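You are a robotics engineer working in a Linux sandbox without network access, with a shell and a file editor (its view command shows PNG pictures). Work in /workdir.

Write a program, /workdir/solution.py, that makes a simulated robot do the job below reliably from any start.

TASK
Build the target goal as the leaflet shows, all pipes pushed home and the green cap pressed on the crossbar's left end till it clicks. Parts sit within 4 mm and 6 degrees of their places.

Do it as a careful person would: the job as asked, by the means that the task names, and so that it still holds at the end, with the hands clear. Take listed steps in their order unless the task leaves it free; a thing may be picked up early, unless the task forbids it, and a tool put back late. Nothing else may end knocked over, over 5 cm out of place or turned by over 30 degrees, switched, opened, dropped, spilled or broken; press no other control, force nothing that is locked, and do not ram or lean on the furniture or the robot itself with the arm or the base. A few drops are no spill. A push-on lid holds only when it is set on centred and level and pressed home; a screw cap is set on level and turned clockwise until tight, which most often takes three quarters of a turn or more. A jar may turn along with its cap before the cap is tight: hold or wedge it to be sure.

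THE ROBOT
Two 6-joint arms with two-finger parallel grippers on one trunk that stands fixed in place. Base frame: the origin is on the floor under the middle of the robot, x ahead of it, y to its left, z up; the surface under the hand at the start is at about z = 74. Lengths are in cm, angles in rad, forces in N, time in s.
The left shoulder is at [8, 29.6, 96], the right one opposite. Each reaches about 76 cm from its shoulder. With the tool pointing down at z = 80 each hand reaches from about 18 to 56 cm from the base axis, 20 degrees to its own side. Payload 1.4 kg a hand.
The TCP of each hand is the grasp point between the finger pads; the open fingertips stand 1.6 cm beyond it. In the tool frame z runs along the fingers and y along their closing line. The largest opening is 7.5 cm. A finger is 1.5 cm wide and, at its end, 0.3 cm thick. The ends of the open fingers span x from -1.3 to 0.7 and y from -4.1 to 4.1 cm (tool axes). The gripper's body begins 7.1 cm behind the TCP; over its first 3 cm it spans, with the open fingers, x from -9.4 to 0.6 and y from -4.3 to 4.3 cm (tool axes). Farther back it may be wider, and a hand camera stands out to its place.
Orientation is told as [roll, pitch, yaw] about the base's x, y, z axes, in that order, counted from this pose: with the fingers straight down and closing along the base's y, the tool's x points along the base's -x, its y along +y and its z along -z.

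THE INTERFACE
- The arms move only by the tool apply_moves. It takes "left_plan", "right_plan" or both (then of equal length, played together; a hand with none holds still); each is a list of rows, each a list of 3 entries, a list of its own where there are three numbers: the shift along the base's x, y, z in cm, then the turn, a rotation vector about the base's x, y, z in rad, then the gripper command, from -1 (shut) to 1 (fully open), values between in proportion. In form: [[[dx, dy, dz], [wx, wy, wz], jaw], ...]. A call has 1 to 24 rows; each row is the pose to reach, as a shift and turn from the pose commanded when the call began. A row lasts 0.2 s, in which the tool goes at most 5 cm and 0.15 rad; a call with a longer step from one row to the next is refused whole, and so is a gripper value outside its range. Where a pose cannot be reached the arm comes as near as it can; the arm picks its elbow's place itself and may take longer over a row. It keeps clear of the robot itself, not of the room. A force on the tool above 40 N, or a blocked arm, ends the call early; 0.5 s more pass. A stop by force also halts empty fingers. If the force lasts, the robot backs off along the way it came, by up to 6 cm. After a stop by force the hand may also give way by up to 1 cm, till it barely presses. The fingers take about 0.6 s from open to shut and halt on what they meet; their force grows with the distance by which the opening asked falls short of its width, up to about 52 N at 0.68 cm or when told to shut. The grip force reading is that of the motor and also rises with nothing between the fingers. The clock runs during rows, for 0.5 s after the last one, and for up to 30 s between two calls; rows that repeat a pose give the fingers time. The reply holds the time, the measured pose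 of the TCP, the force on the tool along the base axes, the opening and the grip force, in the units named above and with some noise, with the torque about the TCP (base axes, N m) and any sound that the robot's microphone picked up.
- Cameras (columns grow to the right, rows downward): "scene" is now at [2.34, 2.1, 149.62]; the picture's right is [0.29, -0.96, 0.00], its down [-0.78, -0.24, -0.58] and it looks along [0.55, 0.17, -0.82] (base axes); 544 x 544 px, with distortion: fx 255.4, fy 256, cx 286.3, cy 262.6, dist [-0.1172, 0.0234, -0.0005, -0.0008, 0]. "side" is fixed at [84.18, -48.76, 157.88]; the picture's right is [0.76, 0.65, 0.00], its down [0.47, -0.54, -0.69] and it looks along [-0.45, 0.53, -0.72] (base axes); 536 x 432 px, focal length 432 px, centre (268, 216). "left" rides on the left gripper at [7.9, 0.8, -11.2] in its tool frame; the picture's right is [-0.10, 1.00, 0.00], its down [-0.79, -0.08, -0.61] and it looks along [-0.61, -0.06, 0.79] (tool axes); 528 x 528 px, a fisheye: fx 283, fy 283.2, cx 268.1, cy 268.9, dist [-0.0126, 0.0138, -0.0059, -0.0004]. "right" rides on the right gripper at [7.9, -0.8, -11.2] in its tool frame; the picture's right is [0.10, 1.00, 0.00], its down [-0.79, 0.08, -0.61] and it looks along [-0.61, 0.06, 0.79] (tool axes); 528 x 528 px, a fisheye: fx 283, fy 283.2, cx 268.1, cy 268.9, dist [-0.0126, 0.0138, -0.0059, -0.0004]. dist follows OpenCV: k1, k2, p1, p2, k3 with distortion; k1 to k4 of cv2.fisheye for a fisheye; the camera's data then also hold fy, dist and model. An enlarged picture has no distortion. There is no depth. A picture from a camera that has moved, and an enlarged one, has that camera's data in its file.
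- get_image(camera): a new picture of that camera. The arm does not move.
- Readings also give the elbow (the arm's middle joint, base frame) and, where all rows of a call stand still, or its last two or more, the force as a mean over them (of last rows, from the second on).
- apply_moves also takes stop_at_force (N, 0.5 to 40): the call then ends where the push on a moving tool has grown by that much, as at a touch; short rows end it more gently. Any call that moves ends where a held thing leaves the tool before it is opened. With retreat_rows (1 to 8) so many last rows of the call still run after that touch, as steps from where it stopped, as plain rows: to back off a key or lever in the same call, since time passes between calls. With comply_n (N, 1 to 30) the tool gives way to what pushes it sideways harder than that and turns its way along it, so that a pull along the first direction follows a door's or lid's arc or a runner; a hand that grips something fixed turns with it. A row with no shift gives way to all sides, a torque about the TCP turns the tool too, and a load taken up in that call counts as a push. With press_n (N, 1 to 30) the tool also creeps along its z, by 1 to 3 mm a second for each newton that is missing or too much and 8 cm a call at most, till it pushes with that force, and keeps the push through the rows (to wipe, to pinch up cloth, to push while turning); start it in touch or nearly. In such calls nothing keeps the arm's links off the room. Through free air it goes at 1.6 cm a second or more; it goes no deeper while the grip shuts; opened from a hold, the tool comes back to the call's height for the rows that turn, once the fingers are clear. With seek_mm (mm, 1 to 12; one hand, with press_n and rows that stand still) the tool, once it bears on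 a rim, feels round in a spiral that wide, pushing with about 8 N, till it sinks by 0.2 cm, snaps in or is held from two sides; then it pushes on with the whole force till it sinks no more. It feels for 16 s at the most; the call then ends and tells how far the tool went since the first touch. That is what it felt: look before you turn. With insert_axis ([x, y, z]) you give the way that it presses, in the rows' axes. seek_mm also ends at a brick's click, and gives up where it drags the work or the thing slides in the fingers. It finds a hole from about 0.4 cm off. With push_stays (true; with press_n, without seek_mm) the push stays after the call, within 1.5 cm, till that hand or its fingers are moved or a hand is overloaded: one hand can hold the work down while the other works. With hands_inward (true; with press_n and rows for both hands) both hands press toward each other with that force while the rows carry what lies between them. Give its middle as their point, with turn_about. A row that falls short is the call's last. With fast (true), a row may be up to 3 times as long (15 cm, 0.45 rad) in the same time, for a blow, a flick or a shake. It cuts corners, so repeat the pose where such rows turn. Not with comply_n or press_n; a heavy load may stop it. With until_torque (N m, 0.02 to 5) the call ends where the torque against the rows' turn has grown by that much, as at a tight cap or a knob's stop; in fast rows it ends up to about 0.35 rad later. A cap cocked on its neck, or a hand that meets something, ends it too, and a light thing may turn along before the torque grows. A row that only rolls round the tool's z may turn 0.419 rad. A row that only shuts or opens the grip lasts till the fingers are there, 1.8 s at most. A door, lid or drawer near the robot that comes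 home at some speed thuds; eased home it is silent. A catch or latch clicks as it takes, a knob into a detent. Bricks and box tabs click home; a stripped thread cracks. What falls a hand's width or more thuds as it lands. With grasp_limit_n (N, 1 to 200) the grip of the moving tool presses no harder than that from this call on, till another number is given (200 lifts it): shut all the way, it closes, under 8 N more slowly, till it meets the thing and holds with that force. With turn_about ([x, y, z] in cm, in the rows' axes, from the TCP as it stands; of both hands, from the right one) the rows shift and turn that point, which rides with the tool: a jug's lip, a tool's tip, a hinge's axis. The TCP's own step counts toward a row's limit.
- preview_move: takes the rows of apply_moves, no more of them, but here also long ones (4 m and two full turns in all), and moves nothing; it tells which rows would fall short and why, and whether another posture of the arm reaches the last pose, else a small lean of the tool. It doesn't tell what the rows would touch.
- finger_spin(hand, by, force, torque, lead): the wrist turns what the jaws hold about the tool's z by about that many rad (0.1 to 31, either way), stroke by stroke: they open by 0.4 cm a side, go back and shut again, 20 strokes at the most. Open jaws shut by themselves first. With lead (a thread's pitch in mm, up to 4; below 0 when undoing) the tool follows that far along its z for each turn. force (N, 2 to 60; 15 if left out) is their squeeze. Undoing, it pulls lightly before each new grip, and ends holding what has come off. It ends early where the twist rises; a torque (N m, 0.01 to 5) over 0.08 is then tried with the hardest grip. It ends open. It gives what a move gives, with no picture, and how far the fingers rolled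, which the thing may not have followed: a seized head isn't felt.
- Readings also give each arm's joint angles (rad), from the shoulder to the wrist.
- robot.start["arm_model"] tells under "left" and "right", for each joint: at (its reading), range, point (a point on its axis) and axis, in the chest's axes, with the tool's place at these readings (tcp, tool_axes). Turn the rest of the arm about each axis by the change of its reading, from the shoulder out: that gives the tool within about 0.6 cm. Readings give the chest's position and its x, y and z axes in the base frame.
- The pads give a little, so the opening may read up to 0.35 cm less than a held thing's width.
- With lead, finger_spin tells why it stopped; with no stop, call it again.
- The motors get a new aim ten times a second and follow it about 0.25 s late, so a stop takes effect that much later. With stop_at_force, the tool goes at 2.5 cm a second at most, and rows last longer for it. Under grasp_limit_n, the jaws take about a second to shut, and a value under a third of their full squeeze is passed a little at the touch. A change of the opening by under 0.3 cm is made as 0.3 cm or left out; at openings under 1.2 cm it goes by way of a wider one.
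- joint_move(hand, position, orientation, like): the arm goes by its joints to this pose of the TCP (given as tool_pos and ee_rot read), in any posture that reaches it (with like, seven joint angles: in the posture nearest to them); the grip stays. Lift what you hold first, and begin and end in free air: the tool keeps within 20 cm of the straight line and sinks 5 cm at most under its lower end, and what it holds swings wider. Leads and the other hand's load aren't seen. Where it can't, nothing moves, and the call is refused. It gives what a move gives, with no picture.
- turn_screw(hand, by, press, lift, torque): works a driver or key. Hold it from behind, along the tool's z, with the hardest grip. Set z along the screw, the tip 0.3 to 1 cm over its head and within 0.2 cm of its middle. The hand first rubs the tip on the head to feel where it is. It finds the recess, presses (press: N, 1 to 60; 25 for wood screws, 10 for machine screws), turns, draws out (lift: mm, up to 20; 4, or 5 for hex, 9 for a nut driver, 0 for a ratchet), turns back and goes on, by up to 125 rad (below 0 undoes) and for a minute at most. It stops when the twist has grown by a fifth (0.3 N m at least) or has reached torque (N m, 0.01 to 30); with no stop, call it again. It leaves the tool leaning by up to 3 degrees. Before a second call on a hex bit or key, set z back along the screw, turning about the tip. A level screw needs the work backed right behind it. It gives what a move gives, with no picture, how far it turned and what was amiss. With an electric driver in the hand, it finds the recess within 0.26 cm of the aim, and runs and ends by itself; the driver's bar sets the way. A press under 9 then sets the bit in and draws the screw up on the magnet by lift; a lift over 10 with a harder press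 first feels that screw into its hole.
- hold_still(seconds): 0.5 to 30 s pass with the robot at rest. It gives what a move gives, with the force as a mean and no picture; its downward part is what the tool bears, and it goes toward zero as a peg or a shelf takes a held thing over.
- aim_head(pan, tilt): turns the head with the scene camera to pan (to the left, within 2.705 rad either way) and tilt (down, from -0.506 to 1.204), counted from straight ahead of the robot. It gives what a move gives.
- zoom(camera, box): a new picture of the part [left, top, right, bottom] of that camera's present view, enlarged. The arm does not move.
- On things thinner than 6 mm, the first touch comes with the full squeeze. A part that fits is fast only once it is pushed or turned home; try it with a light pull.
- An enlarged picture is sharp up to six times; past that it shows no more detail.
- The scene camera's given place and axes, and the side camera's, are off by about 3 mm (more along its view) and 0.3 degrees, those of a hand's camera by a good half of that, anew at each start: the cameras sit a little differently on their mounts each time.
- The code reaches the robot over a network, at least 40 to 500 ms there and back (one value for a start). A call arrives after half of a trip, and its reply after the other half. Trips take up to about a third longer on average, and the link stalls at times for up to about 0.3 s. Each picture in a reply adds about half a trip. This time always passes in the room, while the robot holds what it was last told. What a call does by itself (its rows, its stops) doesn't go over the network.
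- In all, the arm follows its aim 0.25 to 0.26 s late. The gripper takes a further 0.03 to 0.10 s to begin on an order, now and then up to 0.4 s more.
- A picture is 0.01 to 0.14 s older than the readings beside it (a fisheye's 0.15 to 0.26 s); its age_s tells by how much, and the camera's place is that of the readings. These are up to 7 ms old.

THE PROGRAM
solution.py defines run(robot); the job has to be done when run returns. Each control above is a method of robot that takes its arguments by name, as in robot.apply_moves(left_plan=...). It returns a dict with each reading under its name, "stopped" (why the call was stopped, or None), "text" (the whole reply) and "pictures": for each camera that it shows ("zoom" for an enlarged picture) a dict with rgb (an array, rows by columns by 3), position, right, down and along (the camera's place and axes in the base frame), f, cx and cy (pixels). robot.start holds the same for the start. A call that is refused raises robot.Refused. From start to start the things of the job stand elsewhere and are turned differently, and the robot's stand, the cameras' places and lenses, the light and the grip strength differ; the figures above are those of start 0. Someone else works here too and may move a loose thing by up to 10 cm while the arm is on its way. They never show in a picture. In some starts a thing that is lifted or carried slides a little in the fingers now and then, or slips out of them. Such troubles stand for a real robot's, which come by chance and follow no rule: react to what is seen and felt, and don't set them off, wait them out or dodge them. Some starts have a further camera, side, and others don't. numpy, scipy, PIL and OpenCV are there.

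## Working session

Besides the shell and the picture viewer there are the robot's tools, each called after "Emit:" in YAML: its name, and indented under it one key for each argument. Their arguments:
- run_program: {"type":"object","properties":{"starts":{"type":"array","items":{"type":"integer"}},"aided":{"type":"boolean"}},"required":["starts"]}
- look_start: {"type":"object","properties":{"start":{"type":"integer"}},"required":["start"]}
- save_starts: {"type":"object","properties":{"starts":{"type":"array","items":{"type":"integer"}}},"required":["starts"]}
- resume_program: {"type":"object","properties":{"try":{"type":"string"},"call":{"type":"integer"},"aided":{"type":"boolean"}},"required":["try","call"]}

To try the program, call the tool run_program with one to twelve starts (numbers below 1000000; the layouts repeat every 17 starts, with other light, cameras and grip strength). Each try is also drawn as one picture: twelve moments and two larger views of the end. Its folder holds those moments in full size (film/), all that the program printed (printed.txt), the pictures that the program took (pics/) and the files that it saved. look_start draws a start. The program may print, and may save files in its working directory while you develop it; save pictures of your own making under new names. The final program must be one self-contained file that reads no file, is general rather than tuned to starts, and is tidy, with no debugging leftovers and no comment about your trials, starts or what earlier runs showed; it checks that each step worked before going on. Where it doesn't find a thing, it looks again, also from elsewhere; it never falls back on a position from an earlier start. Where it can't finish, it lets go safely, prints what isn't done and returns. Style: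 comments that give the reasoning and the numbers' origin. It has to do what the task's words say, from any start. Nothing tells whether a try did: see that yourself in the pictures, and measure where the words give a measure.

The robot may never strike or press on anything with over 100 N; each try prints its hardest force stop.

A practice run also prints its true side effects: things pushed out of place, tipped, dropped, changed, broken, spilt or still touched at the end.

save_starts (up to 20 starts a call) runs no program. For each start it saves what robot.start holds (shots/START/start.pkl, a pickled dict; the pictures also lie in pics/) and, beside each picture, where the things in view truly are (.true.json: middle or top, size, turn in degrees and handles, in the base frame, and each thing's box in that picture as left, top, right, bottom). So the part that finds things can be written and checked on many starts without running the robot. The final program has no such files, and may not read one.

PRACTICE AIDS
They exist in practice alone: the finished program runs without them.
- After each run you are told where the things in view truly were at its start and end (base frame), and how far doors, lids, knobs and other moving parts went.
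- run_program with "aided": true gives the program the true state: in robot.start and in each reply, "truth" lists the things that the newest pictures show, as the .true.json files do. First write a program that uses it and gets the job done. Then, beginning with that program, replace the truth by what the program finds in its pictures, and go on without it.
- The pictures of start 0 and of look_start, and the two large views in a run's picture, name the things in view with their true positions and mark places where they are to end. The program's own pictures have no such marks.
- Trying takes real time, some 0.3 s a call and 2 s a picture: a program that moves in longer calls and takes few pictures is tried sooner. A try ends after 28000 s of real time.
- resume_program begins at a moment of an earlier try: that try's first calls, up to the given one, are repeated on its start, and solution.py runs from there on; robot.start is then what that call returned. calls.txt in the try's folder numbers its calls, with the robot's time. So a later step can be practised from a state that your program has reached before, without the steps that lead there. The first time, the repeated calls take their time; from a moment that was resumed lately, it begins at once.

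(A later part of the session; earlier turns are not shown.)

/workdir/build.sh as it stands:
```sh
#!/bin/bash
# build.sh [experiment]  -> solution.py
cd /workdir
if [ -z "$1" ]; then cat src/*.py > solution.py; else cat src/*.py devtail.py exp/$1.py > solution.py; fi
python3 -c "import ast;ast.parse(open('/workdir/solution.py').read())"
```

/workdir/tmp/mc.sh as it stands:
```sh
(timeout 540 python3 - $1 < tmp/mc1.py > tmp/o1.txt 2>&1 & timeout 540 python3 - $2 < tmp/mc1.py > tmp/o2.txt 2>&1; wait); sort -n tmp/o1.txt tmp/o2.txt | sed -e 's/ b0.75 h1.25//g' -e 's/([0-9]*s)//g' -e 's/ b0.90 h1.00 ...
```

```bash
cd /workdir && diff <(cat tmp/d1_old.txt tmp/d2_old.txt | sed 's/([0-9]*s)//g' | tr '|' '\n') <(cat tmp/d1.txt tmp/d2.txt | sed 's/([0-9]*s)//g'| tr '|' '\n') | head -40; V=1 ONLY="(5,6,7)" python3 - 0 2 5 7 9 12 15 < dry.py | cut -c1-400; cat src/20_parts.py
```

```text
1,32c1,272
< 16 0s:pickLat[-0.1  0.   6.7] z[-0.9  0.  -0.5] x[-0.5  0.   0.9] w2.1 passat[-0.1  0.  11.1] z[ 1.   0.  -0.3] x[-0.3  0.  -1. ] w2.1 fit 18/74 22N 
<  1s:pickLat[-0.1  0.   9.1] z[-0.9  0.  -0.5] x[-0.5  0.   0.9] w2.1 passat[-0.2  0.   8.8] z[ 0.5  0.  -0.9] x[-0.9  0.  -0.5] w2.1 fit 18/82 24/84 
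<  2n:pickRat[ -0.2 -12.8   4.1] z[ 0.5  0.5 -0.7] x[-0.5 -0.5 -0.7] w2.9 fit 18/84 
<  3b:pickR(p15 b0.75 h1.25) put pickL(p37 b0.75 h1.50) fit 19/84 26N 
<  4b:pickRat[-0.2  0.   2. ] z[ 0.  0. -1.] x[-1.  0.  0.] w2.8 put pickR(p37 b0.75 h1.50) fit 18/78 
<  5y:pickRat[-0.2  0.   4.9] z[ 0.6  0.  -0.8] x[-0.8  0.  -0.6] w5.4 fit 32/85 
<  6o:pickRat[-0.2  0.   4.9] z[ 0.6  0.  -0.8] x[-0.8  0.  -0.6] w5.4 fit 24/65 
<  7b:pickRat[-0.2  0.   8.9] z[ 0.6  0.  -0.8] x[-0.8  0.  -0.6] w5.4 fit 24/54 
<  8l:pickLat[-0.1  0.   8.7] z[-0.9  0.  -0.5] x[-0.5  0.   0.9] w2.1 fit 25/70 
<  9l:pickRat[-0.1  0.   8.7] z[-0.9  0.  -0.5] x[-0.5  0.   0.9] w2.1 fit 32/52 43/55 
<  10p:pickLat[-0.1  0.   7.4] z[ 0.7  0.  -0.7] x[-0.7  0.  -0.7] w4.0 fit 18/84 
<  11p:pickLat[-0.1  0.   7.3] z[ 0.9  0.  -0.5] x[-0.5  0.  -0.9] w4.0 fit 18/88 
<  12t:pickRat[-0.2  0.   3.7] z[ 0.3  0.  -1. ] x[-1.   0.  -0.3] w4.4 put pickLat[-0.1  0.   3.7] z[ 0.5  0.  -0.9] x[-0.9  0.  -0.5] w4.4 fit 18/73 
<  13t:pickRat[-0.1  0.   3.7] z[ 0.5  0.  -0.9] x[-0.9  0.  -0.5] w4.4 fit 24/84 
<  14c:pickR(p-75 b0.70 h32.55) fit [s36 a0] 19/79 [s34 a30] 18/73 
<  15g:pickR(p30 b0.75 h1.25) put pickL(p37 b0.75 h1.50) fit NO72/57 GAP[4.0, 4.0, 4.0] lee0.31/0.28 zl[ 0.6 -0.8 -0.2] zr[ 0.2  0.7 -0.7]
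< 7 0s:pickLat[-0.1  0.   6.7] z[-0.9  0.  -0.5] x[-0.5  0.   0.9] w2.1 passat[-0.1  0.  11.1] z[ 1.   0.  -0.3] x[-0.3  0.  -1. ] w2.1 fit 19/85 18N 
<  1s:pickLat[-0.1  0.   9.1] z[-0.9  0.  -0.5] x[-0.5  0.   0.9] w2.1 passat[-0.1  0.   8.7] z[ 0.7  0.  -0.7] x[-0.7  0.  -0.7] w2.1 fit 33/54 27N 
<  2n:pickRat[ -0.3 -12.8   6. ] z[ 0.6  0.6 -0.5] x[-0.4 -0.4 -0.9] w2.9 fit 18/84 
<  3b:pickR(p30 b0.75 h1.25) put pickL(p46 b0.97 h1.50) fit 18/86 22N 
<  4b:pickR(p37 b0.97 h1.50) fit 25/88 26N 
<  5y:pickRat[-0.1  0.   4.9] z[ 0.7  0.  -0.7] x[-0.7  0.  -0.7] w5.4 fit 25/76 
<  6o:pickRat[-0.2  0.   4.9] z[ 0.6  0.  -0.8] x[-0.8  0.  -0.6] w5.4 fit 25/74 
<  7b:pickRat[-0.1  0.   8.9] z[ 0.7  0.  -0.7] x[-0.7  0.  -0.7] w5.4 fit 25/54 
<  8l:pickLat[-0.1  0.   8.7] z[-0.9  0.  -0.5] x[-0.5  0.   0.9] w2.1 fit 32/57 
<  9l:pickRat[-0.1  0.   8.7] z[-0.9  0.  -0.5] x[-0.5  0.   0.9] w2.1 fit 32/67 43/55 
<  10p:pickLat[-0.1  0.   7.4] z[ 0.7  0.  -0.7] x[-0.7  0.  -0.7] w4.0 fit 18/74 
<  11p:pickLat[-0.2  0.   7.4] z[ 0.5  0.  -0.9] x[-0.9  0.  -0.5] w4.0 put pickRat[-0.1  0.   7.4] z[ 0.7  0.  -0.7] x[-0.7  0.  -0.7] w4.0 fit 19/83 
<  12t:pickRat[-0.2  0.   3.7] z[ 0.3  0.  -1. ] x[-1.   0.  -0.3] w4.4 put pickLat[-0.1  0.   3.7] z[ 0.7  0.  -0.7] x[-0.7  0.  -0.7] w4.4 fit 18/73 26N 
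<  13t:pickRat[-0.1  0.   3.7] z[ 0.5  0.  -0.9] x[-0.9  0.  -0.5] w4.4 fit 25/83 
<  14c:pickR(p-75 b0.70 h32.55) fit [s36 a0] 18/78 [s34 a29] 19/76 
<  15g:pickR(p53 b1.20 h1.50) pass(p-90 b0.75 h1.25) fit NO74/57 27N GAP[4.0, 4.0, 0.0] lee0.88/0.24 zl[ 0.5 -0.  -0.9] zr[ 0.3  0.7 -0.6]
---
> 0 0s:L 33/70 44/51 
>  1s:pickL pass fit 18/86 23N 
>  2n:pickR pass fit 18/87 
>  3b:L 18/81 
>  4b:R 18/84 23N 
>  5y:L 25/75 
0 5y:pickLat[-0.1 -0.   4.9] z[ 0.7 -0.3 -0.7] x[-0.7 -0.2 -0.6] w5.4 fit 25/75 | 6o:pickLat[-0.2 -0.   4.9] z[ 0.5 -0.3 -0.8] x[-0.9 -0.2 -0.5] w5.4 fit 24/84 | 7b:pickRat[-0.1  0.   8.8] z[ 0.8  0.  -0.6] x[-0.6  0.  -0.8] w5.4 fit 32/57
2 5y:pickRat[-0.2  0.   4.9] z[ 0.6  0.  -0.8] x[-0.8  0.  -0.6] w5.4 fit 33/78 | 6o:pickRat[-0.  -0.2  6. ] z[ 0.  0. -1.] x[-0. -1.  0.] w0.8 fit 33/84 | 7b:pickRat[-0.2  0.   8.9] z[ 0.5  0.  -0.9] x[-0.9  0.  -0.5] w5.4 fit 33/58
5 5y:pickRat[-0.2  0.   4.9] z[ 0.5  0.  -0.9] x[-0.9  0.  -0.5] w5.4 fit 32/78 | 6o:pickRat[-0.  -0.2  6. ] z[ 0.  0. -1.] x[-0. -1.  0.] w0.8 fit 33/85 | 7b:pickRat[-0.2  0.   8.9] z[ 0.3  0.  -1. ] x[-1.   0.  -0.3] w5.4 fit 24/59
7 5y:pickRat[-0.1  0.   4.9] z[ 0.7  0.  -0.7] x[-0.7  0.  -0.7] w5.4 fit 33/76 | 6o:pickRat[-0.2  0.   4.9] z[ 0.6  0.  -0.8] x[-0.8  0.  -0.6] w5.4 fit 24/64 | 7b:pickRat[-0.1  0.   8.9] z[ 0.7  0.  -0.7] x[-0.7  0.  -0.7] w5.4 fit 25/53
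9 5y:pickRat[-0.2  0.   4.9] z[ 0.6  0.  -0.8] x[-0.8  0.  -0.6] w5.4 fit 33/85 | 6o:pickRat[-0.2  0.   4.9] z[ 0.6  0.  -0.8] x[-0.8  0.  -0.6] w5.4 fit 24/65 | 7b:pickRat[-0.2  0.   8.9] z[ 0.6  0.  -0.8] x[-0.8  0.  -0.6] w5.4 fit 25/54
12 5y:pickLat[-0.1 -0.   4.9] z[ 0.7 -0.3 -0.7] x[-0.7 -0.2 -0.6] w5.4 fit 24/78 | 6o:pickLat[-0.2 -0.   4.9] z[ 0.5 -0.3 -0.8] x[-0.9 -0.2 -0.5] w5.4 fit 24/78 | 7b:pickRat[-0.1  0.   8.9] z[ 0.7  0.3 -0.7] x[-0.7  0.2 -0.6] w5.4 fit 24/57
15 5y:pickRat[-0.2  0.   4.9] z[ 0.5  0.  -0.9] x[-0.9  0.  -0.5] w5.4 fit 33/84 | 6o:pickRat[-0.  -0.2  6. ] z[ 0.  0. -1.] x[-0. -1.  0.] w0.8 fit 24/78 | 7b:pickRat[-0.2  0.   8.9] z[ 0.3  0.  -1. ] x[-1.   0.  -0.3] w5.4 fit 24/57
# ======================================================================================
# The kit. Sizes are measured from enlarged pictures. Each part has its origin in the
# middle of its underside as it is fitted, with z up, y to the left and x to the back.
# ======================================================================================

TABLE = 74.0                 # height of the table top, from the robot's description
TRAY = 74.6                  # floor of the two trays
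CRADLE = 76.83               # axis of a pipe on its cradles
PIPE, PIPE_BORE = 1.065, 0.78         # radii of half-inch pipe
FITTING, FITTING_BORE = 1.415, 1.18   # radii of sockets, caps and the tees' stems
HALF_WIDTH, HALF_DEPTH = 12.5, 6.0    # from the frame's middle to its four sockets
SOCKET_TOP, SOCKET_FLOOR = 5.86, 2.87
PLATE = 0.35                 # top of the frame's green plate
SLOT_X, SLOT_PITCH, SLOT_TOP = -0.5, 6.8, 2.15
SHORT, LONG = 12.97, 16.97   # lengths of the pipes
BAR_SHAFT, BAR = 31.3, 33.35  # the crossbar up to its collar, and with it
BAR_BALANCE = 17.5           # the collar draws its centre of mass off the middle
CAP_HEIGHT, CAP_DEPTH = 2.0, 1.8
NET_HEIGHT, PAD_HEIGHT = 8.0, 10.97
TEE_AXIS, TEE_HALF, TEE_DEPTH = 3.88, 2.19, 2.4
DISC = 2.7                   # radius of a target
TARGET_HEIGHT = {"yellow": 7.7, "blue": 11.7, "orange": 7.7}   # leaflet, left to right


def frame_shape():
    w, d, h, stub = HALF_WIDTH, HALF_DEPTH, FITTING, 3.4
    solids = [box((-7.2, d), (-w, w), (0, PLATE), "green"),
              Tube((d, stub - w, h), (d, w - stub, h), PIPE, "white", ends=(False, False))]
    for side in (1, -1):
        y = side * w
        solids += [Tube((stub - d, y, h), (d - stub, y, h), PIPE, "white", ends=(False, False)),
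                   Tube((d, y, h), (d, y - side * stub, h), FITTING, "white", ends=(False, True))]
        for x in (d, -d):
            end = x - np.sign(x) * stub
            solids += [Tube((x, y, 0), (x, y, SOCKET_TOP), FITTING, "white", FITTING_BORE),
                       Tube((x, y, 0.1), (x, y, SOCKET_FLOOR), FITTING - 0.1),
                       Tube((x, y, h), (end, y, h), FITTING, "white", ends=(False, True))]
    for y in (SLOT_PITCH, 0, -SLOT_PITCH):
        for dx, dy in ((0.83, 1.13), (0.44, 0.74)):      # the block, and the slot in it
            solids.append(box((SLOT_X - dx, SLOT_X + dx), (y - dy, y + dy), (PLATE, SLOT_TOP), "black"))
    return solids


def pipe_shape(length):
    return [Tube((0, 0, 0), (0, 0, length), PIPE, "white", PIPE_BORE)]


def bar_shape():
    """The crossbar runs along its z from the free end to the collar."""
    return [Tube((0, 0, 0), (0, 0, BAR_SHAFT), PIPE, "white", PIPE_BORE, (True, False)),
            Tube((0, 0, BAR_SHAFT), (0, 0, BAR), FITTING, "white")]


def cap_shape(colour):
    """The low dome on top has no edge of its own, so the model ends at the shoulder."""
    return [Tube((0, 0, 0), (0, 0, CAP_HEIGHT), FITTING, colour)]


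def pad_shape():
    return [Tube((0, 0, 0), (0, 0, PAD_HEIGHT), 1.99, "red", 1.33)]


def tee_shape():
    return [Tube((0, 0, 0), (0, 0, TEE_AXIS - 1.1), FITTING, "white", FITTING_BORE, (True, False)),
            Tube((0, -TEE_HALF, TEE_AXIS), (0, TEE_HALF, TEE_AXIS), 1.47, "white", 1.28)]


def net_shape():
    rail = (1.42 - HALF_WIDTH, HALF_WIDTH - 1.42)
    sleeves = [Tube((0, y, 0), (0, y, NET_HEIGHT), 1.46, "black", 1.29) for y in (HALF_WIDTH, -HALF_WIDTH)]
    rails = [box((-0.25, 0.25), rail, zs, "black") for zs in ((0, 0.8), (NET_HEIGHT - 0.8, NET_HEIGHT))]
    return sleeves + rails + [box((-0.05, 0.05), rail, (0.8, NET_HEIGHT - 0.8))]


def target_shape(colour):
    """A disc with a white ring on each face, on a stem with a tapered tip."""
    middle = TARGET_HEIGHT[colour] - DISC
    stem = box((-0.4, 0.4), (-0.7, 0.7), (0.26, middle - DISC + 0.1)).corners
    tip = itertools.product((-0.27, 0.27), (-0.57, 0.57), [0])
    return [Tube((-0.4, 0, middle), (0.4, 0, middle), DISC, colour, chamfer=0.1),
            Tube((-0.43, 0, middle), (0.43, 0, middle), 1.76, "white", 1.1),
            Hull([*tip, *stem, middle * Z], colour)]


def leaflet_shape():
    """An A3 sheet that leans back by 30 degrees."""
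    sheet = box((0, 0.2), (-21, 21), (0, 29.7)).corners
    return [Hull(apply(turn(Y * 30 * DEG), sheet), "white")]


@functools.cache
def cradle_shape():
    return [box((-0.9, 0.9), ys, (TRAY, top))
            for ys, top in (((-2.3, 2.3), 75.7), ((1.2, 2.1), 77.1), ((-2.1, -1.2), 77.1))]


@functools.cache
def holder_shape():
    return [box((-0.9, 0.9), (-1.2, 1.2), (TABLE, 76.6))]


def palm_shape(lens):
    """The gripper without fingers, in its tool frame: slide, motor, plug, stalk and camera."""
    back = apply(lens, -2.3 * Z)
    return [box((-9.4, 0.6), (-4.3, 4.3), (-9.3, -7.1)), Tube((-4.4, 0, -9.3), (-4.4, 0, -19.5), 3.0),
            box((-9.4, -7), (-1.5, 1.5), (-12.5, -9.3)),
            Tube((-1.4, 0, -12.5), back, 0.7), Tube(apply(lens, -0.4 * Z), back, 1.45)]


@functools.lru_cache
def fingers_shape(opening):
    outline = [(0.6, 0, 1.5), (0.6, 0.3, 1.5), (-0.4, 0, 1.6), (-0.4, 0.3, 1.6),
               (-1.5, 0, -7.1), (0.4, 2.6, -6.1), (0.4, 2.6, -7.1),
               (-7.4, 0, -6.1), (-7.4, 0, -7.1), (-8.4, 2.6, -6.1), (-8.4, 2.6, -7.1)]
    return [Hull([(x, side * (opening / 2 + y), z) for x, y, z in outline]) for side in (1, -1)]


# The tool's pose in a part's frame, the part's width there, and how little it is liked.
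Grasp = namedtuple("Grasp", "tool width cost")
# What like parts share: their solids, the turns that leave them looking the same, their
# grasps, the ways that they can rest (first as they are laid out) and the squeeze in N.
Kind = namedtuple("Kind", "solids twins grasps rests squeeze")

UPRIGHT, LYING, SIDEWAYS, UPSIDE_DOWN = (turn(v * np.pi) for v in (0 * Z, Y / 2, X / 2, Y))
ROUND = pose(R=spin(Z, np.arange(0, 360, 15) * DEG))
TWO_WAYS = ROUND[::12]


def grasps(width, heights, pitches, yaws=(0,), bite=0.0, cost=0.0, on=np.eye(4)):
    """Grasps on the z axis of a part, or of a frame `on` it; the axis passes `bite` beyond the TCP."""
    return [Grasp(on @ pose(Z * height, tool_axes(yaw * DEG, pitch * DEG)) @ shift((0.2, 0, -bite)),
                  width, cost + (pitch / 120) ** 2)
            for height, pitch, yaw in itertools.product(heights, pitches, yaws)]


def either_end(length):
    return np.concatenate([ROUND, ROUND @ turn(Y * np.pi, Z * length / 2)])


def pipe_kind(length):
    heights = np.linspace(length / 2, length - 1.7, 3)
    return Kind(pipe_shape(length), either_end(length),
                grasps(2 * PIPE, heights, range(-90, 91, 15)), [LYING, UPRIGHT], 200)


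def cap_kind(colour):
    held = grasps(2 * FITTING, [1.25], range(-90, 91, 15), bite=0.75)
    # At full stretch a shallower hold gains reach, but leaves less for the cap to slide.
    for bite, cost in ((0.75, 0.3), (0.97, 0.8), (1.2, 2.2)):
        held += grasps(2 * FITTING, [1.5], (37, 42, 46, 49, 51, 53, 55), bite=bite, cost=cost)
    from_below = grasps(2 * FITTING, [1.0], range(120, 241, 30), bite=0.9, cost=1)
    return Kind(cap_shape(colour), ROUND, held + from_below, [UPRIGHT, LYING, UPSIDE_DOWN], 200)


def target_kind(colour):
    middle = TARGET_HEIGHT[colour] - DISC
    by_rim = grasps(2 * DISC, [middle], (-15, 0, 15, 30, 37, 45, 52))
    for roll in (-40, -20, 20, 40):
        by_rim += grasps(2 * DISC, [middle], (15, 30, 42), cost=abs(roll) / 50, on=turn(X * roll * DEG, middle * Z))
    by_faces = grasps(0.8, [middle + 1], range(-75, 76, 25), [90], cost=1.5)
    from_flat = grasps(2 * DISC, [0], (-20, 0, 25, 45), (-50, -25, 0, 25, 50, 130, 155, 180, 205, 230),
                       bite=1.3, cost=3, on=shift(middle * Z) @ LYING)
    return Kind(target_shape(colour), TWO_WAYS, by_rim + by_faces + from_flat, [UPRIGHT, LYING], 200)


def tee_kind():
    by_ends = grasps(2 * TEE_HALF, [TEE_AXIS], range(-90, 121, 15), bite=-0.1)
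    across = grasps(2.94, [TEE_AXIS], range(-90, 91, 15), [90])
    for y, roll in itertools.product((-1.7, 1.7), (-20, 20)):        # aslant, beside the stem
        across += grasps(2.94, [0], (0, 30), [90], bite=0.9, cost=2.5, on=pose((0, y, TEE_AXIS), rot(Y * roll * DEG)))
    by_stem = grasps(2 * FITTING, [1.3], (60, 90, 120, 150), range(0, 180, 30), bite=0.8, cost=1)
    return Kind(tee_shape(), TWO_WAYS, by_ends + across + by_stem, [UPRIGHT, LYING, SIDEWAYS], 200)


def net_kind():
    on_sleeve = grasps(2.92, (4.0, 6.0), range(15, 91, 15), range(30, 151, 15), bite=0.3, on=shift(-HALF_WIDTH * Y))
    return Kind(net_shape(), TWO_WAYS, on_sleeve, [UPRIGHT, LYING], 200)


def kit():
    """The names and kinds of all things, those first that are the hardest to mistake."""
    bar = Kind(bar_shape(), ROUND,
               grasps(2 * FITTING, [BAR - 0.8], range(-90, 91, 15), bite=0.7)
               + grasps(2 * PIPE, (14, 17, 23, 26), (-120, -105, -90, -60, -45, 45, 60, 75, 90, 105, 120)),
               [LYING], 200)
    pad = Kind(pad_shape(), either_end(PAD_HEIGHT),
               grasps(3.98, (5.5, 7.5, 9.5), range(-90, 91, 15)), [UPRIGHT, LYING], 15)
    return [("leaflet", Kind(leaflet_shape(), ROUND[:1], [], [UPRIGHT], 0)),
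            ("frame", Kind(frame_shape(), ROUND[:1], [], [UPRIGHT], 0)),
            ("net", net_kind()), *[(colour + " target", target_kind(colour)) for colour in TARGET_HEIGHT],
            *[("pad", pad)] * 2, *[("short pipe", pipe_kind(SHORT))] * 2, ("crossbar", bar),
            *[("long pipe", pipe_kind(LONG))] * 2, *[("tee", tee_kind())] * 2,
            ("green cap", cap_kind("green")), *[("black cap", cap_kind("black"))] * 2]
```

```bash
cd /workdir && ./build.sh drop && mkdir -p tmp/src_042 && cp src/*.py tmp/src_042/
```

```text
(no output)
```

Emit:
run_program:
  starts: [96,98]
  aided: true

```text
start 96: the program ran to its end; ended at 4242 s after 2022 calls; force stops 0; side effects: goal pad on the floor; picture: runs/042_start96/film.png
truly, at the start (base frame, cm): goal frame middle [44.1, -4.6, 76.9], turned -94.0 degrees; long pipe middle [31.3, 22.6, 76.9], turned -90.0 degrees; short pipe middle [49.8, 22.6, 76.9], turned -90.0 degrees; post pad middle [24.4, 34.9, 80.1], turned 165.0 degrees; tee fitting middle [26.8, -28.0, 77.3], turned -90.0 degrees; slip cap middle [41.2, -29.9, 75.7], turned -139.0 degrees; long pipe middle [31.3, 17.1, 76.9], turned -90.0 degrees; short pipe middle [49.8, 17.1, 76.9], turned -90.0 degrees; post pad middle [35.9, 41.3, 79.5], turned 13.0 degrees; tee fitting middle [34.3, -28.0, 77.3], turned -90.0 degrees; slip cap middle [47.3, -28.0, 75.7], turned -90.0 degrees; net panel middle [39.8, -43.5, 78.6], turned 0.0 degrees; yellow target middle [39.8, -36.5, 78.4], turned -90.0 degrees; blue target middle [49.8, -36.5, 80.4], turned -90.0 degrees; orange target middle [29.8, -36.5, 78.4], turned -90.0 degrees; crossbar middle [39.8, 28.1, 76.9], turned -90.0 degrees
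truly, at the end (base frame, cm): goal frame middle [44.1, -4.6, 76.9], turned -94.0 degrees; long pipe middle [37.3, -16.5, 85.4], turned -134.0 degrees; short pipe middle [49.2, -17.5, 83.4], turned -148.0 degrees; post pad middle [2.2, 27.9, 2.0], turned -81.0 degrees; tee fitting middle [37.3, -16.3, 94.2], turned -93.0 degrees; slip cap middle [54.6, -32.8, 75.7], turned -134.0 degrees; long pipe middle [39.0, 8.4, 85.4], turned -155.0 degrees; short pipe middle [50.9, 7.5, 83.4], turned -31.0 degrees; post pad middle [29.5, 32.4, 76.6], turned 101.0 degrees; tee fitting middle [39.0, 8.6, 94.2], turned 86.0 degrees; slip cap middle [56.1, -30.4, 75.7], turned -76.0 degrees; net panel middle [57.8, -26.1, 76.8], turned 6.0 degrees; yellow target middle [44.0, 2.2, 78.2], turned 86.0 degrees; blue target middle [48.8, -12.0, 76.9], turned 113.0 degrees; orange target middle [43.0, -11.3, 78.3], turned 85.0 degrees; crossbar middle [38.2, -4.0, 95.4], turned 176.0 degrees
A step keeps failing: the black cap is the other way round
A step keeps failing: min() iterable argument is empty
short pipe:ok/2 short pipe:ok/2 net:nowhere/6 black cap:FAIL/10 black cap:FAIL/0 yellow target:ok/6 orange target:ok/4 blue target:nowhere/8 long pipe:ok/2 long pipe:ok/3 pad:floor/1 pad:floor/2 tee:ok/1 tee:ok/1 crossbar:ok/1 green cap:nowhere/6
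missing [] setbacks [41, 52, 130, 155, 235, 252, 269, 282, 300, 368, 384, 400, 406, 416, 429, 455, 483, 503, 523, 534, 655, 680, 708, 731, 754, 783, 881, 895, 907, 918, 1015, 1030, 1046, 1058, 1074, 1082, 1098, 1171, 1197, 1222, 1313, 1337, 1363, 1475, 1507, 1531, 1559, 1641, 1723, 1873, 1887, 1919, 1947, 1958, 2019]

start 98: the program ran to its end; ended at 2494 s after 1256 calls; force stops 0; side effects: none; picture: runs/042_start98/film.png
truly, at the start (base frame, cm): goal frame middle [40.5, -4.7, 76.9], turned -103.0 degrees; long pipe middle [31.3, 22.6, 76.9], turned -90.0 degrees; short pipe middle [49.8, 22.6, 76.9], turned -90.0 degrees; post pad middle [31.3, 40.9, 79.5], turned 164.0 degrees; tee fitting middle [26.8, -28.0, 77.3], turned -90.0 degrees; slip cap middle [41.3, -28.0, 75.7], turned -90.0 degrees; long pipe middle [31.3, 17.1, 76.9], turned -90.0 degrees; short pipe middle [49.8, 17.1, 76.9], turned -90.0 degrees; post pad middle [45.0, 33.9, 80.1], turned -11.0 degrees; tee fitting middle [34.3, -28.0, 77.3], turned -90.0 degrees; slip cap middle [45.4, -32.9, 75.7], turned 69.0 degrees; net panel middle [39.8, -43.5, 78.6], turned 0.0 degrees; yellow target middle [39.8, -36.5, 78.4], turned -90.0 degrees; blue target middle [49.8, -36.5, 80.4], turned -90.0 degrees; orange target middle [29.8, -36.5, 78.4], turned -90.0 degrees; crossbar middle [39.8, 28.1, 76.9], turned -90.0 degrees
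truly, at the end (base frame, cm): goal frame middle [40.8, -4.7, 76.9], turned -101.0 degrees; long pipe middle [51.4, 7.8, 75.8], turned 43.0 degrees; short pipe middle [44.3, -18.1, 83.4], turned 27.0 degrees; post pad middle [31.3, 40.9, 79.5], turned 164.0 degrees; tee fitting middle [29.0, -26.4, 77.3], turned -94.0 degrees; slip cap middle [49.1, 6.5, 89.2], turned -39.0 degrees; long pipe middle [37.4, 8.9, 85.4], turned -108.0 degrees; short pipe middle [49.1, 6.4, 83.4], turned 41.0 degrees; post pad middle [37.3, 8.8, 85.4], turned -48.0 degrees; tee fitting middle [37.4, 9.1, 94.2], turned -100.0 degrees; slip cap middle [44.3, -18.1, 89.2], turned 122.0 degrees; net panel middle [53.7, -57.3, 75.5], turned 1.0 degrees; yellow target middle [41.6, 2.1, 78.2], turned -101.0 degrees; blue target middle [40.3, -4.5, 80.2], turned -101.0 degrees; orange target middle [39.0, -11.2, 78.2], turned 79.0 degrees; crossbar middle [39.8, 28.2, 76.8], turned -89.0 degrees
A step keeps failing: the arm fell short
A step keeps failing: the fingers missed the long pipe
short pipe:ok/1 short pipe:ok/1 net:FAIL/10 black cap:ok/2 black cap:ok/8 yellow target:ok/1 orange target:ok/1 blue target:ok/1 long pipe:ok/1 long pipe:FAIL/10 pad:ok/1 tee:ok/1
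missing ['pad', 'crossbar', 'tee', 'green cap'] setbacks [40, 120, 196, 207, 218, 227, 238, 247, 261, 276, 287, 338, 356, 371, 437, 452, 481, 501, 521, 542, 560, 580, 656, 731, 811, 888, 961, 984, 997, 1011, 1024, 1037, 1051, 1072, 1086, 1109, 1127, 1196]
```

```bash
cd /workdir; grep -E "STEP|DROP|SETBACK|TRUTH|LOST|search|route|RESULT" runs/042_start96/log.txt | cut -c1-230 | sed -n 20,140p
```

```text
 102 #8 search orange target True [ 29.53 -36.67  78.04] z [0. 0. 1.] [0.51 0.51 0.   0.   0.   0.   0.   0.   0.   0.51] 1s
 106 #8 search tee True [ 26.49 -28.12  76.84] z [0. 0. 1.] [0.43 0.43 0.44 0.43 0.42 0.44 0.38 0.45 0.   0.43] 3s
 109 #8 search tee True [ 33.95 -28.1   76.84] z [0. 0. 1.] [0.43 0.41 0.43 0.42 0.17 0.   0.   0.   0.   0.42] 4s
 157 #26 STEP 0 short pipe
 161 #28 route short pipe [49.54 16.57 76.63] pick left at[-0.1  0.   6.7] z[-0.9  0.  -0.5] x[-0.5  0.   0.9] w2.1 1.3s
 179 #38 route short pipe [49.6  16.64 81.04] fit   0.4s
 184 #39 DROP short pipe [49.36 16.74 84.44] 9 20
 186 #41 SETBACK dropped on purpose
 187 #42 LOST short pipe [49.36 16.73 84.44]
 201 #52 search short pipe True [50.62 18.36 75.47] z [-0.96  0.29 -0.02] [0.74 0.76 0.73 0.74 0.78 0.33 0.33 0.33 0.27 0.42 0.43 0.   0.   0.   0.   0.76] 2s
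 201 #52 TRUTH short pipe True [50.62 18.36 75.47] | [49.8, 22.4, 76.8] y-90 t90 [49.5, 18.3, 77.4] y75 t91
 204 #52 LOST short pipe [50.62 18.36 75.47]
 204 #52 SETBACK no way to bring the short pipe to its place
 212 #58 TRUTH short pipe False [50.62 18.36 75.47] | [49.8, 22.4, 76.8] y-90 t90 [49.5, 18.3, 77.4] y75 t91
 219 #62 search short pipe True [49.47 17.92 77.16] z [ 0.96 -0.27 -0.01] [0.86 0.83 0.58 0.52 0.28 0.   0.   0.   0.   0.   0.   0.82] 2s
 221 #62 route short pipe [49.47 17.92 77.16] pick left at[-0.1  0.   6.7] z[-0.9  0.  -0.5] x[-0.5  0.   0.9] w2.1 1.2s
 235 #71 route short pipe [49.48 17.94 81.46] fit   0.4s
 307 #110 RESULT short pipe:ok/2
 307 #110 STEP 1 short pipe
 310 #111 route short pipe [49.82 22.03 76.59] pick right at[-0.1  0.   9.1] z[-0.9  0.  -0.5] x[-0.5  0.   0.9] w2.1 1.2s
 340 #127 route short pipe [49.77 22.13 80.55] fit   0.4s
 346 #128 DROP short pipe [51.05 15.65 91.44] 9 25
 348 #130 SETBACK dropped on purpose
 349 #131 LOST short pipe [51.03 15.63 91.5 ]
 368 #143 search short pipe True [51.05 15.72 77.09] z [0.96 0.3  0.  ] [0.53 0.66 0.53 0.67 0.49 0.47 0.5  0.45 0.59 0.   0.   0.   0.   0.   0.   0.66] 2s
 368 #143 TRUTH short pipe True [51.05 15.72 77.09] | [51.0, 16.2, 76.8] y-73 t82 [50.9, 7.5, 83.4] y-31 t180
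 369 #143 route short pipe [51.05 15.72 77.09] pick right at[-0.1  0.   9. ] z[-0.7  0.  -0.7] x[-0.7  0.   0.7] w2.1 1.1s
 400 #155 SETBACK stopped in row 9 (right hand): the held thing left the tool; the commanded pose is now the measured one
 402 #157 LOST short pipe [50.79 15.4  80.46]
 421 #166 search short pipe True [51.02 15.73 76.84] z [-0.96 -0.29 -0.  ] [0.51 0.65 0.46 0.53 0.5  0.47 0.46 0.49 0.3  0.54 0.55 0.   0.   0.   0.   0.65] 2s
 421 #166 TRUTH short pipe True [51.02 15.73 76.84] | [50.8, 16.2, 76.8] y-77 t82 [50.9, 7.5, 83.4] y-31 t180
 422 #166 route short pipe [51.02 15.73 76.84] pick right at[-0.1  0.   9. ] z[-0.7  0.  -0.7] x[-0.7  0.   0.7] w2.1 1.1s
 449 #177 route short pipe [50.92 15.69 81.1 ] fit   0.4s
 561 #218 RESULT short pipe:ok/2
 561 #218 STEP 2 net
 566 #220 route net [ 39.44 -43.9   78.33] pick right at[  0.1 -12.7   6.2] z[-0.1  0.2 -1. ] x[ 0.5 -0.8 -0.3] w2.9 0.6s
 598 #232 route net [ 39.25 -43.57  86.26] pass  at[  0.2 -12.7   6.2] z[-0.4  0.4 -0.9] x[ 0.6 -0.6 -0.5] w2.9 0.4s
 607 #233 DROP net [ 50.6  -32.38  97.02] 12 32
 611 #235 SETBACK dropped on purpose
 612 #236 LOST net [ 50.6  -32.39  97.02]
 620 #241 LOST tee [ 34.   -28.34  76.98]
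 632 #249 LOST black cap [ 40.92 -30.3   75.36]
 650 #252 search net False [ 50.6  -32.39  97.02] z [-0.21  0.1   0.97] [0.55 0.54 0.52 0.54 0.   0.   0.39 0.   0.   0.   0.   0.   0.   0.   0.  ] 13s
 662 #252 search tee True [ 31.09 -27.    76.9 ] z [-0.01 -0.    1.  ] [0.49 0.58 0.57 0.48 0.45 0.   0.35 0.   0.34 0.   0.   0.   0.57] 13s
 665 #252 search black cap True [ 40.75 -30.49  75.07] z [-0.  0.  1.] [0.55 0.44 0.   0.58 0.   0.   0.   0.   0.46 0.   0.51 0.   0.53] 3s
 678 #252 search net True [ 49.46 -25.59  76.64] z [ 0.14 -0.98  0.16] [0.46 0.54 0.56 0.43 0.4  0.   0.   0.   0.   0.   0.   0.   0.   0.   0.   0.54] 13s
 678 #252 TRUTH net True [ 49.46 -25.59  76.64] | [49.9, -25.3, 76.6] y8 t102
 678 #252 TRUTH tee True [ 31.09 -27.    76.9 ] | [26.8, -28.0, 77.3] y-90 t0 [31.3, -26.6, 77.3] y11 t0
 678 #252 TRUTH black cap True [ 40.75 -30.49  75.07] | [41.2, -29.9, 75.7] y-139 t0 [47.3, -28.0, 75.7] y-90 t0
 680 #252 LOST net [ 49.46 -25.59  76.64]
 680 #252 SETBACK no way to bring the net to its place
 716 #265 TRUTH net False [ 49.46 -25.59  76.64] | [49.9, -25.3, 76.6] y8 t102
 716 #265 TRUTH tee True [ 31.09 -27.02  76.95] | [26.8, -28.0, 77.3] y-90 t0 [31.3, -26.6, 77.3] y11 t0
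 716 #265 TRUTH black cap True [ 40.89 -30.29  75.47] | [41.2, -29.9, 75.7] y-139 t0 [47.3, -28.0, 75.7] y-90 t0
 729 #269 search net False [ 49.46 -25.59  76.64] z [ 0.14 -0.98  0.16] [0.51 0.53 0.   0.   0.   0.   0.   0.   0.   0.   0.  ] 6s
 735 #269 search net True [ 49.75 -25.82  76.19] z [ 0.15 -0.97  0.2 ] [0.51 0.57 0.   0.   0.   0.   0.24 0.   0.   0.   0.   0.61] 6s
 737 #269 LOST net [ 49.75 -25.82  76.19]
 737 #269 SETBACK no way to bring the net to its place
 750 #273 LOST black cap [ 40.87 -30.28  75.49]
 759 #279 LOST green cap [ 53.08 -28.52  75.35]
 776 #282 search net False [ 49.75 -25.82  76.19] z [ 0.15 -0.97  0.2 ] [0.52 0.52 0.51 0.   0.52 0.   0.   0.   0.   0.   0.   0.   0.   0.   0.  ] 12s
 777 #282 search green cap False [ 53.08 -28.52  75.35] z [-0.   -0.01  1.  ] [0 0 0 0 0 0 0 0 0 0 0 0] 1s
 779 #282 search black cap False [ 40.87 -30.28  75.49] z [ 0.   -0.01  1.  ] [0.59 0.38 0.43 0.59 0.   0.   0.   0.56 0.   0.   0.51 0.  ] 3s
 792 #282 search net True [ 49.65 -25.76  76.39] z [-0.14  0.98 -0.17] [0.51 0.4  0.53 0.53 0.   0.52 0.   0.   0.   0.   0.   0.   0.   0.   0.   0.52] 12s
 793 #282 search green cap False [ 53.08 -28.52  75.35] z [-0.   -0.01  1.  ] [0 0 0 0 0 0 0 0 0 0 0 0] 1s
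 795 #282 search black cap False [ 40.87 -30.28  75.49] z [ 0.   -0.01  1.  ] [0.34 0.   0.   0.   0.   0.   0.   0.   0.   0.   0.   0.  ] 2s
 795 #282 TRUTH net True [ 49.65 -25.76  76.39] | [49.9, -25.3, 76.6] y8 t102
 795 #282 TRUTH tee True [ 31.09 -27.03  76.94] | [26.8, -28.0, 77.3] y-90 t0 [31.3, -26.6, 77.3] y11 t0
 795 #282 TRUTH green cap False [ 53.08 -28.52  75.35] |
 795 #282 TRUTH black cap False [ 40.87 -30.28  75.49] | [41.2, -29.9, 75.7] y-139 t0 [47.3, -28.0, 75.7] y-90 t0
 797 #282 LOST net [ 49.65 -25.76  76.39]
 797 #282 SETBACK no way to bring the net to its place
 827 #290 search green cap False [ 53.08 -28.52  75.35] z [-0.   -0.01  1.  ] [0 0 0 0 0 0 0 0 0 0 0 0] 1s
 829 #290 search black cap False [ 40.87 -30.28  75.49] z [ 0.   -0.01  1.  ] [0.55 0.   0.5  0.6  0.45 0.55 0.46 0.57 0.   0.   0.54 0.  ] 3s
 831 #290 search green cap False [ 53.08 -28.52  75.35] z [-0.   -0.01  1.  ] [0 0 0 0 0 0 0 0 0 0 0 0] 1s
 833 #290 search black cap True [ 40.41 -30.21  75.86] z [ 0.23 -0.97 -0.  ] [0.38 0.43 0.58 0.45 0.   0.42 0.   0.   0.   0.   0.51 0.   0.51] 3s
 833 #290 TRUTH net False [ 49.65 -25.76  76.39] | [49.9, -25.3, 76.6] y8 t102
 833 #290 TRUTH tee True [ 31.09 -27.03  76.92] | [26.8, -28.0, 77.3] y-90 t0 [31.3, -26.6, 77.3] y11 t0
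 833 #290 TRUTH green cap False [ 53.08 -28.52  75.35] |
 833 #290 TRUTH black cap True [ 40.41 -30.21  75.86] | [41.2, -29.9, 75.7] y-139 t0 [47.3, -28.0, 75.7] y-90 t0
 851 #294 search net False [ 49.65 -25.76  76.39] z [-0.14  0.98 -0.17] [0.   0.   0.   0.   0.   0.   0.   0.63 0.   0.   0.  ] 7s
 852 #294 search green cap False [ 53.08 -28.52  75.35] z [-0.   -0.01  1.  ] [0.47 0.   0.51 0.   0.   0.   0.   0.18 0.   0.46] 1s
 860 #294 search net False [ 49.65 -25.76  76.39] z [-0.14  0.98 -0.17] [0 0 0 0 0 0 0 0 0 0 0] 8s
 861 #294 search green cap True [ 53.15 -28.43  75.11] z [0.01 0.   1.  ] [0.   0.   0.46 0.   0.46 0.   0.   0.   0.   0.45 0.47] 1s
 883 #297 search net False [ 49.65 -25.76  76.39] z [-0.14  0.98 -0.17] [0 0 0 0 0 0 0 0 0 0 0] 6s
 889 #297 search net False [ 49.65 -25.76  76.39] z [-0.14  0.98 -0.17] [0 0 0 0 0 0 0 0 0 0 0] 6s
 909 #300 search net False [ 49.65 -25.76  76.39] z [-0.14  0.98 -0.17] [0.   0.   0.31 0.51 0.   0.   0.   0.   0.75 0.   0.  ] 7s
 916 #300 search net True [ 49.65 -25.76  76.29] z [ 0.14 -0.97  0.21] [0.   0.   0.   0.   0.31 0.   0.   0.   0.72 0.   0.   0.74] 7s
 918 #300 LOST net [ 49.65 -25.76  76.29]
 918 #300 SETBACK no way to bring the net to its place
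 933 #303 LOST green cap [ 53.07 -28.46  75.23]
 961 #311 search net False [ 49.65 -25.76  76.29] z [ 0.14 -0.97  0.21] [0 0 0 0 0 0 0 0 0 0 0 0 0 0 0] 14s
 962 #311 search green cap False [ 53.07 -28.46  75.23] z [0.01 0.   1.  ] [0 0 0 0 0 0 0 0 0 0 0 0] 1s
 976 #311 search net False [ 49.65 -25.76  76.29] z [ 0.14 -0.97  0.21] [0.   0.   0.   0.   0.43 0.   0.29 0.   0.   0.   0.   0.   0.   0.   0.  ] 14s
 977 #311 search green cap False [ 53.07 -28.46  75.23] z [0.01 0.   1.  ] [0.   0.   0.   0.   0.   0.31 0.   0.   0.   0.   0.   0.  ] 1s
 977 #311 TRUTH net False [ 49.65 -25.76  76.29] | [49.9, -25.3, 76.6] y8 t102
 977 #311 TRUTH tee True [ 31.08 -27.06  76.88] | [26.8, -28.0, 77.3] y-90 t0 [31.3, -26.6, 77.3] y11 t0
 977 #311 TRUTH green cap False [ 53.07 -28.46  75.23] |
 977 #311 TRUTH black cap True [ 40.29 -30.14  76.06] | [41.2, -29.9, 75.7] y-139 t0 [47.3, -28.0, 75.7] y-90 t0
1009 #315 search net False [ 49.65 -25.76  76.29] z [ 0.14 -0.97  0.21] [0.  0.  0.3 0.  0.  0.  0.  0.  0.  0.  0. ] 6s
1010 #315 search green cap False [ 53.07 -28.46  75.23] z [0.01 0.   1.  ] [0.   0.   0.   0.   0.38 0.   0.   0.   0.   0.59] 1s
1016 #315 search net False [ 49.65 -25.76  76.29] z [ 0.14 -0.97  0.21] [0 0 0 0 0 0 0 0 0 0 0] 6s
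1017 #315 search green cap True [ 53.04 -28.49  75.4 ] z [0. 0. 1.] [0.33 0.37 0.   0.   0.25 0.   0.   0.   0.   0.59 0.59] 1s
1040 #318 search net False [ 49.65 -25.76  76.29] z [ 0.14 -0.97  0.21] [0.   0.   0.   0.   0.   0.35 0.   0.   0.   0.   0.  ] 7s
1047 #318 search net False [ 49.65 -25.76  76.29] z [ 0.14 -0.97  0.21] [0.   0.   0.17 0.   0.   0.   0.   0.   0.   0.   0.  ] 7s
1067 #321 search net False [ 49.65 -25.76  76.29] z [ 0.14 -0.97  0.21] [0 0 0 0 0 0 0 0 0 0 0] 7s
1074 #321 search net False [ 49.65 -25.76  76.29] z [ 0.14 -0.97  0.21] [0.   0.   0.   0.31 0.   0.   0.   0.   0.   0.   0.  ] 7s
1094 #324 search net False [ 49.65 -25.76  76.29] z [ 0.14 -0.97  0.21] [0.   0.   0.   0.   0.47 0.   0.   0.   0.   0.   0.  ] 6s
1100 #324 search net False [ 49.65 -25.76  76.29] z [ 0.14 -0.97  0.21] [0.   0.45 0.   0.   0.   0.   0.   0.   0.   0.   0.  ] 6s
1123 #328 search net False [ 49.65 -25.76  76.29] z [ 0.14 -0.97  0.21] [0.23 0.   0.   0.   0.   0.   0.   0.   0.62 0.   0.  ] 6s
1130 #328 search net False [ 49.65 -25.76  76.29] z [ 0.14 -0.97  0.21] [0.   0.22 0.   0.   0.   0.   0.   0.   0.   0.   0.  ] 7s
1153 #332 search net False [ 49.65 -25.76  76.29] z [ 0.14 -0.97  0.21] [0 0 0 0 0 0 0 0 0 0 0] 7s
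1160 #332 search net False [ 49.65 -25.76  76.29] z [ 0.14 -0.97  0.21] [0 0 0 0 0 0 0 0 0 0 0] 7s
1181 #336 search net False [ 49.65 -25.76  76.29] z [ 0.14 -0.97  0.21] [0 0 0 0 0 0 0 0 0 0 0] 7s
1188 #336 search net False [ 49.65 -25.76  76.29] z [ 0.14 -0.97  0.21] [0 0 0 0 0 0 0 0 0 0 0] 7s
1210 #341 search net False [ 49.65 -25.76  76.29] z [ 0.14 -0.97  0.21] [0.34 0.45 0.   0.   0.   0.38 0.   0.   0.   0.   0.  ] 4s
1215 #341 search net False [ 49.65 -25.76  76.29] z [ 0.14 -0.97  0.21] [0.21 0.   0.   0.23 0.   0.   0.   0.   0.   0.   0.  ] 4s
1239 #347 search net False [ 49.65 -25.76  76.29] z [ 0.14 -0.97  0.21] [0.   0.   0.   0.   0.   0.   0.   0.18 0.   0.   0.  ] 5s
1244 #347 search net False [ 49.65 -25.76  76.29] z [ 0.14 -0.97  0.21] [0 0 0 0 0 0 0 0 0 0 0] 5s
1271 #353 search net False [ 49.65 -25.76  76.29] z [ 0.14 -0.97  0.21] [0.37 0.   0.   0.   0.   0.21 0.   0.   0.   0.   0.  ] 6s
1277 #353 search net False [ 49.65 -25.76  76.29] z [ 0.14 -0.97  0.21] [0.36 0.   0.   0.   0.   0.   0.   0.   0.   0.   0.  ] 6s
```

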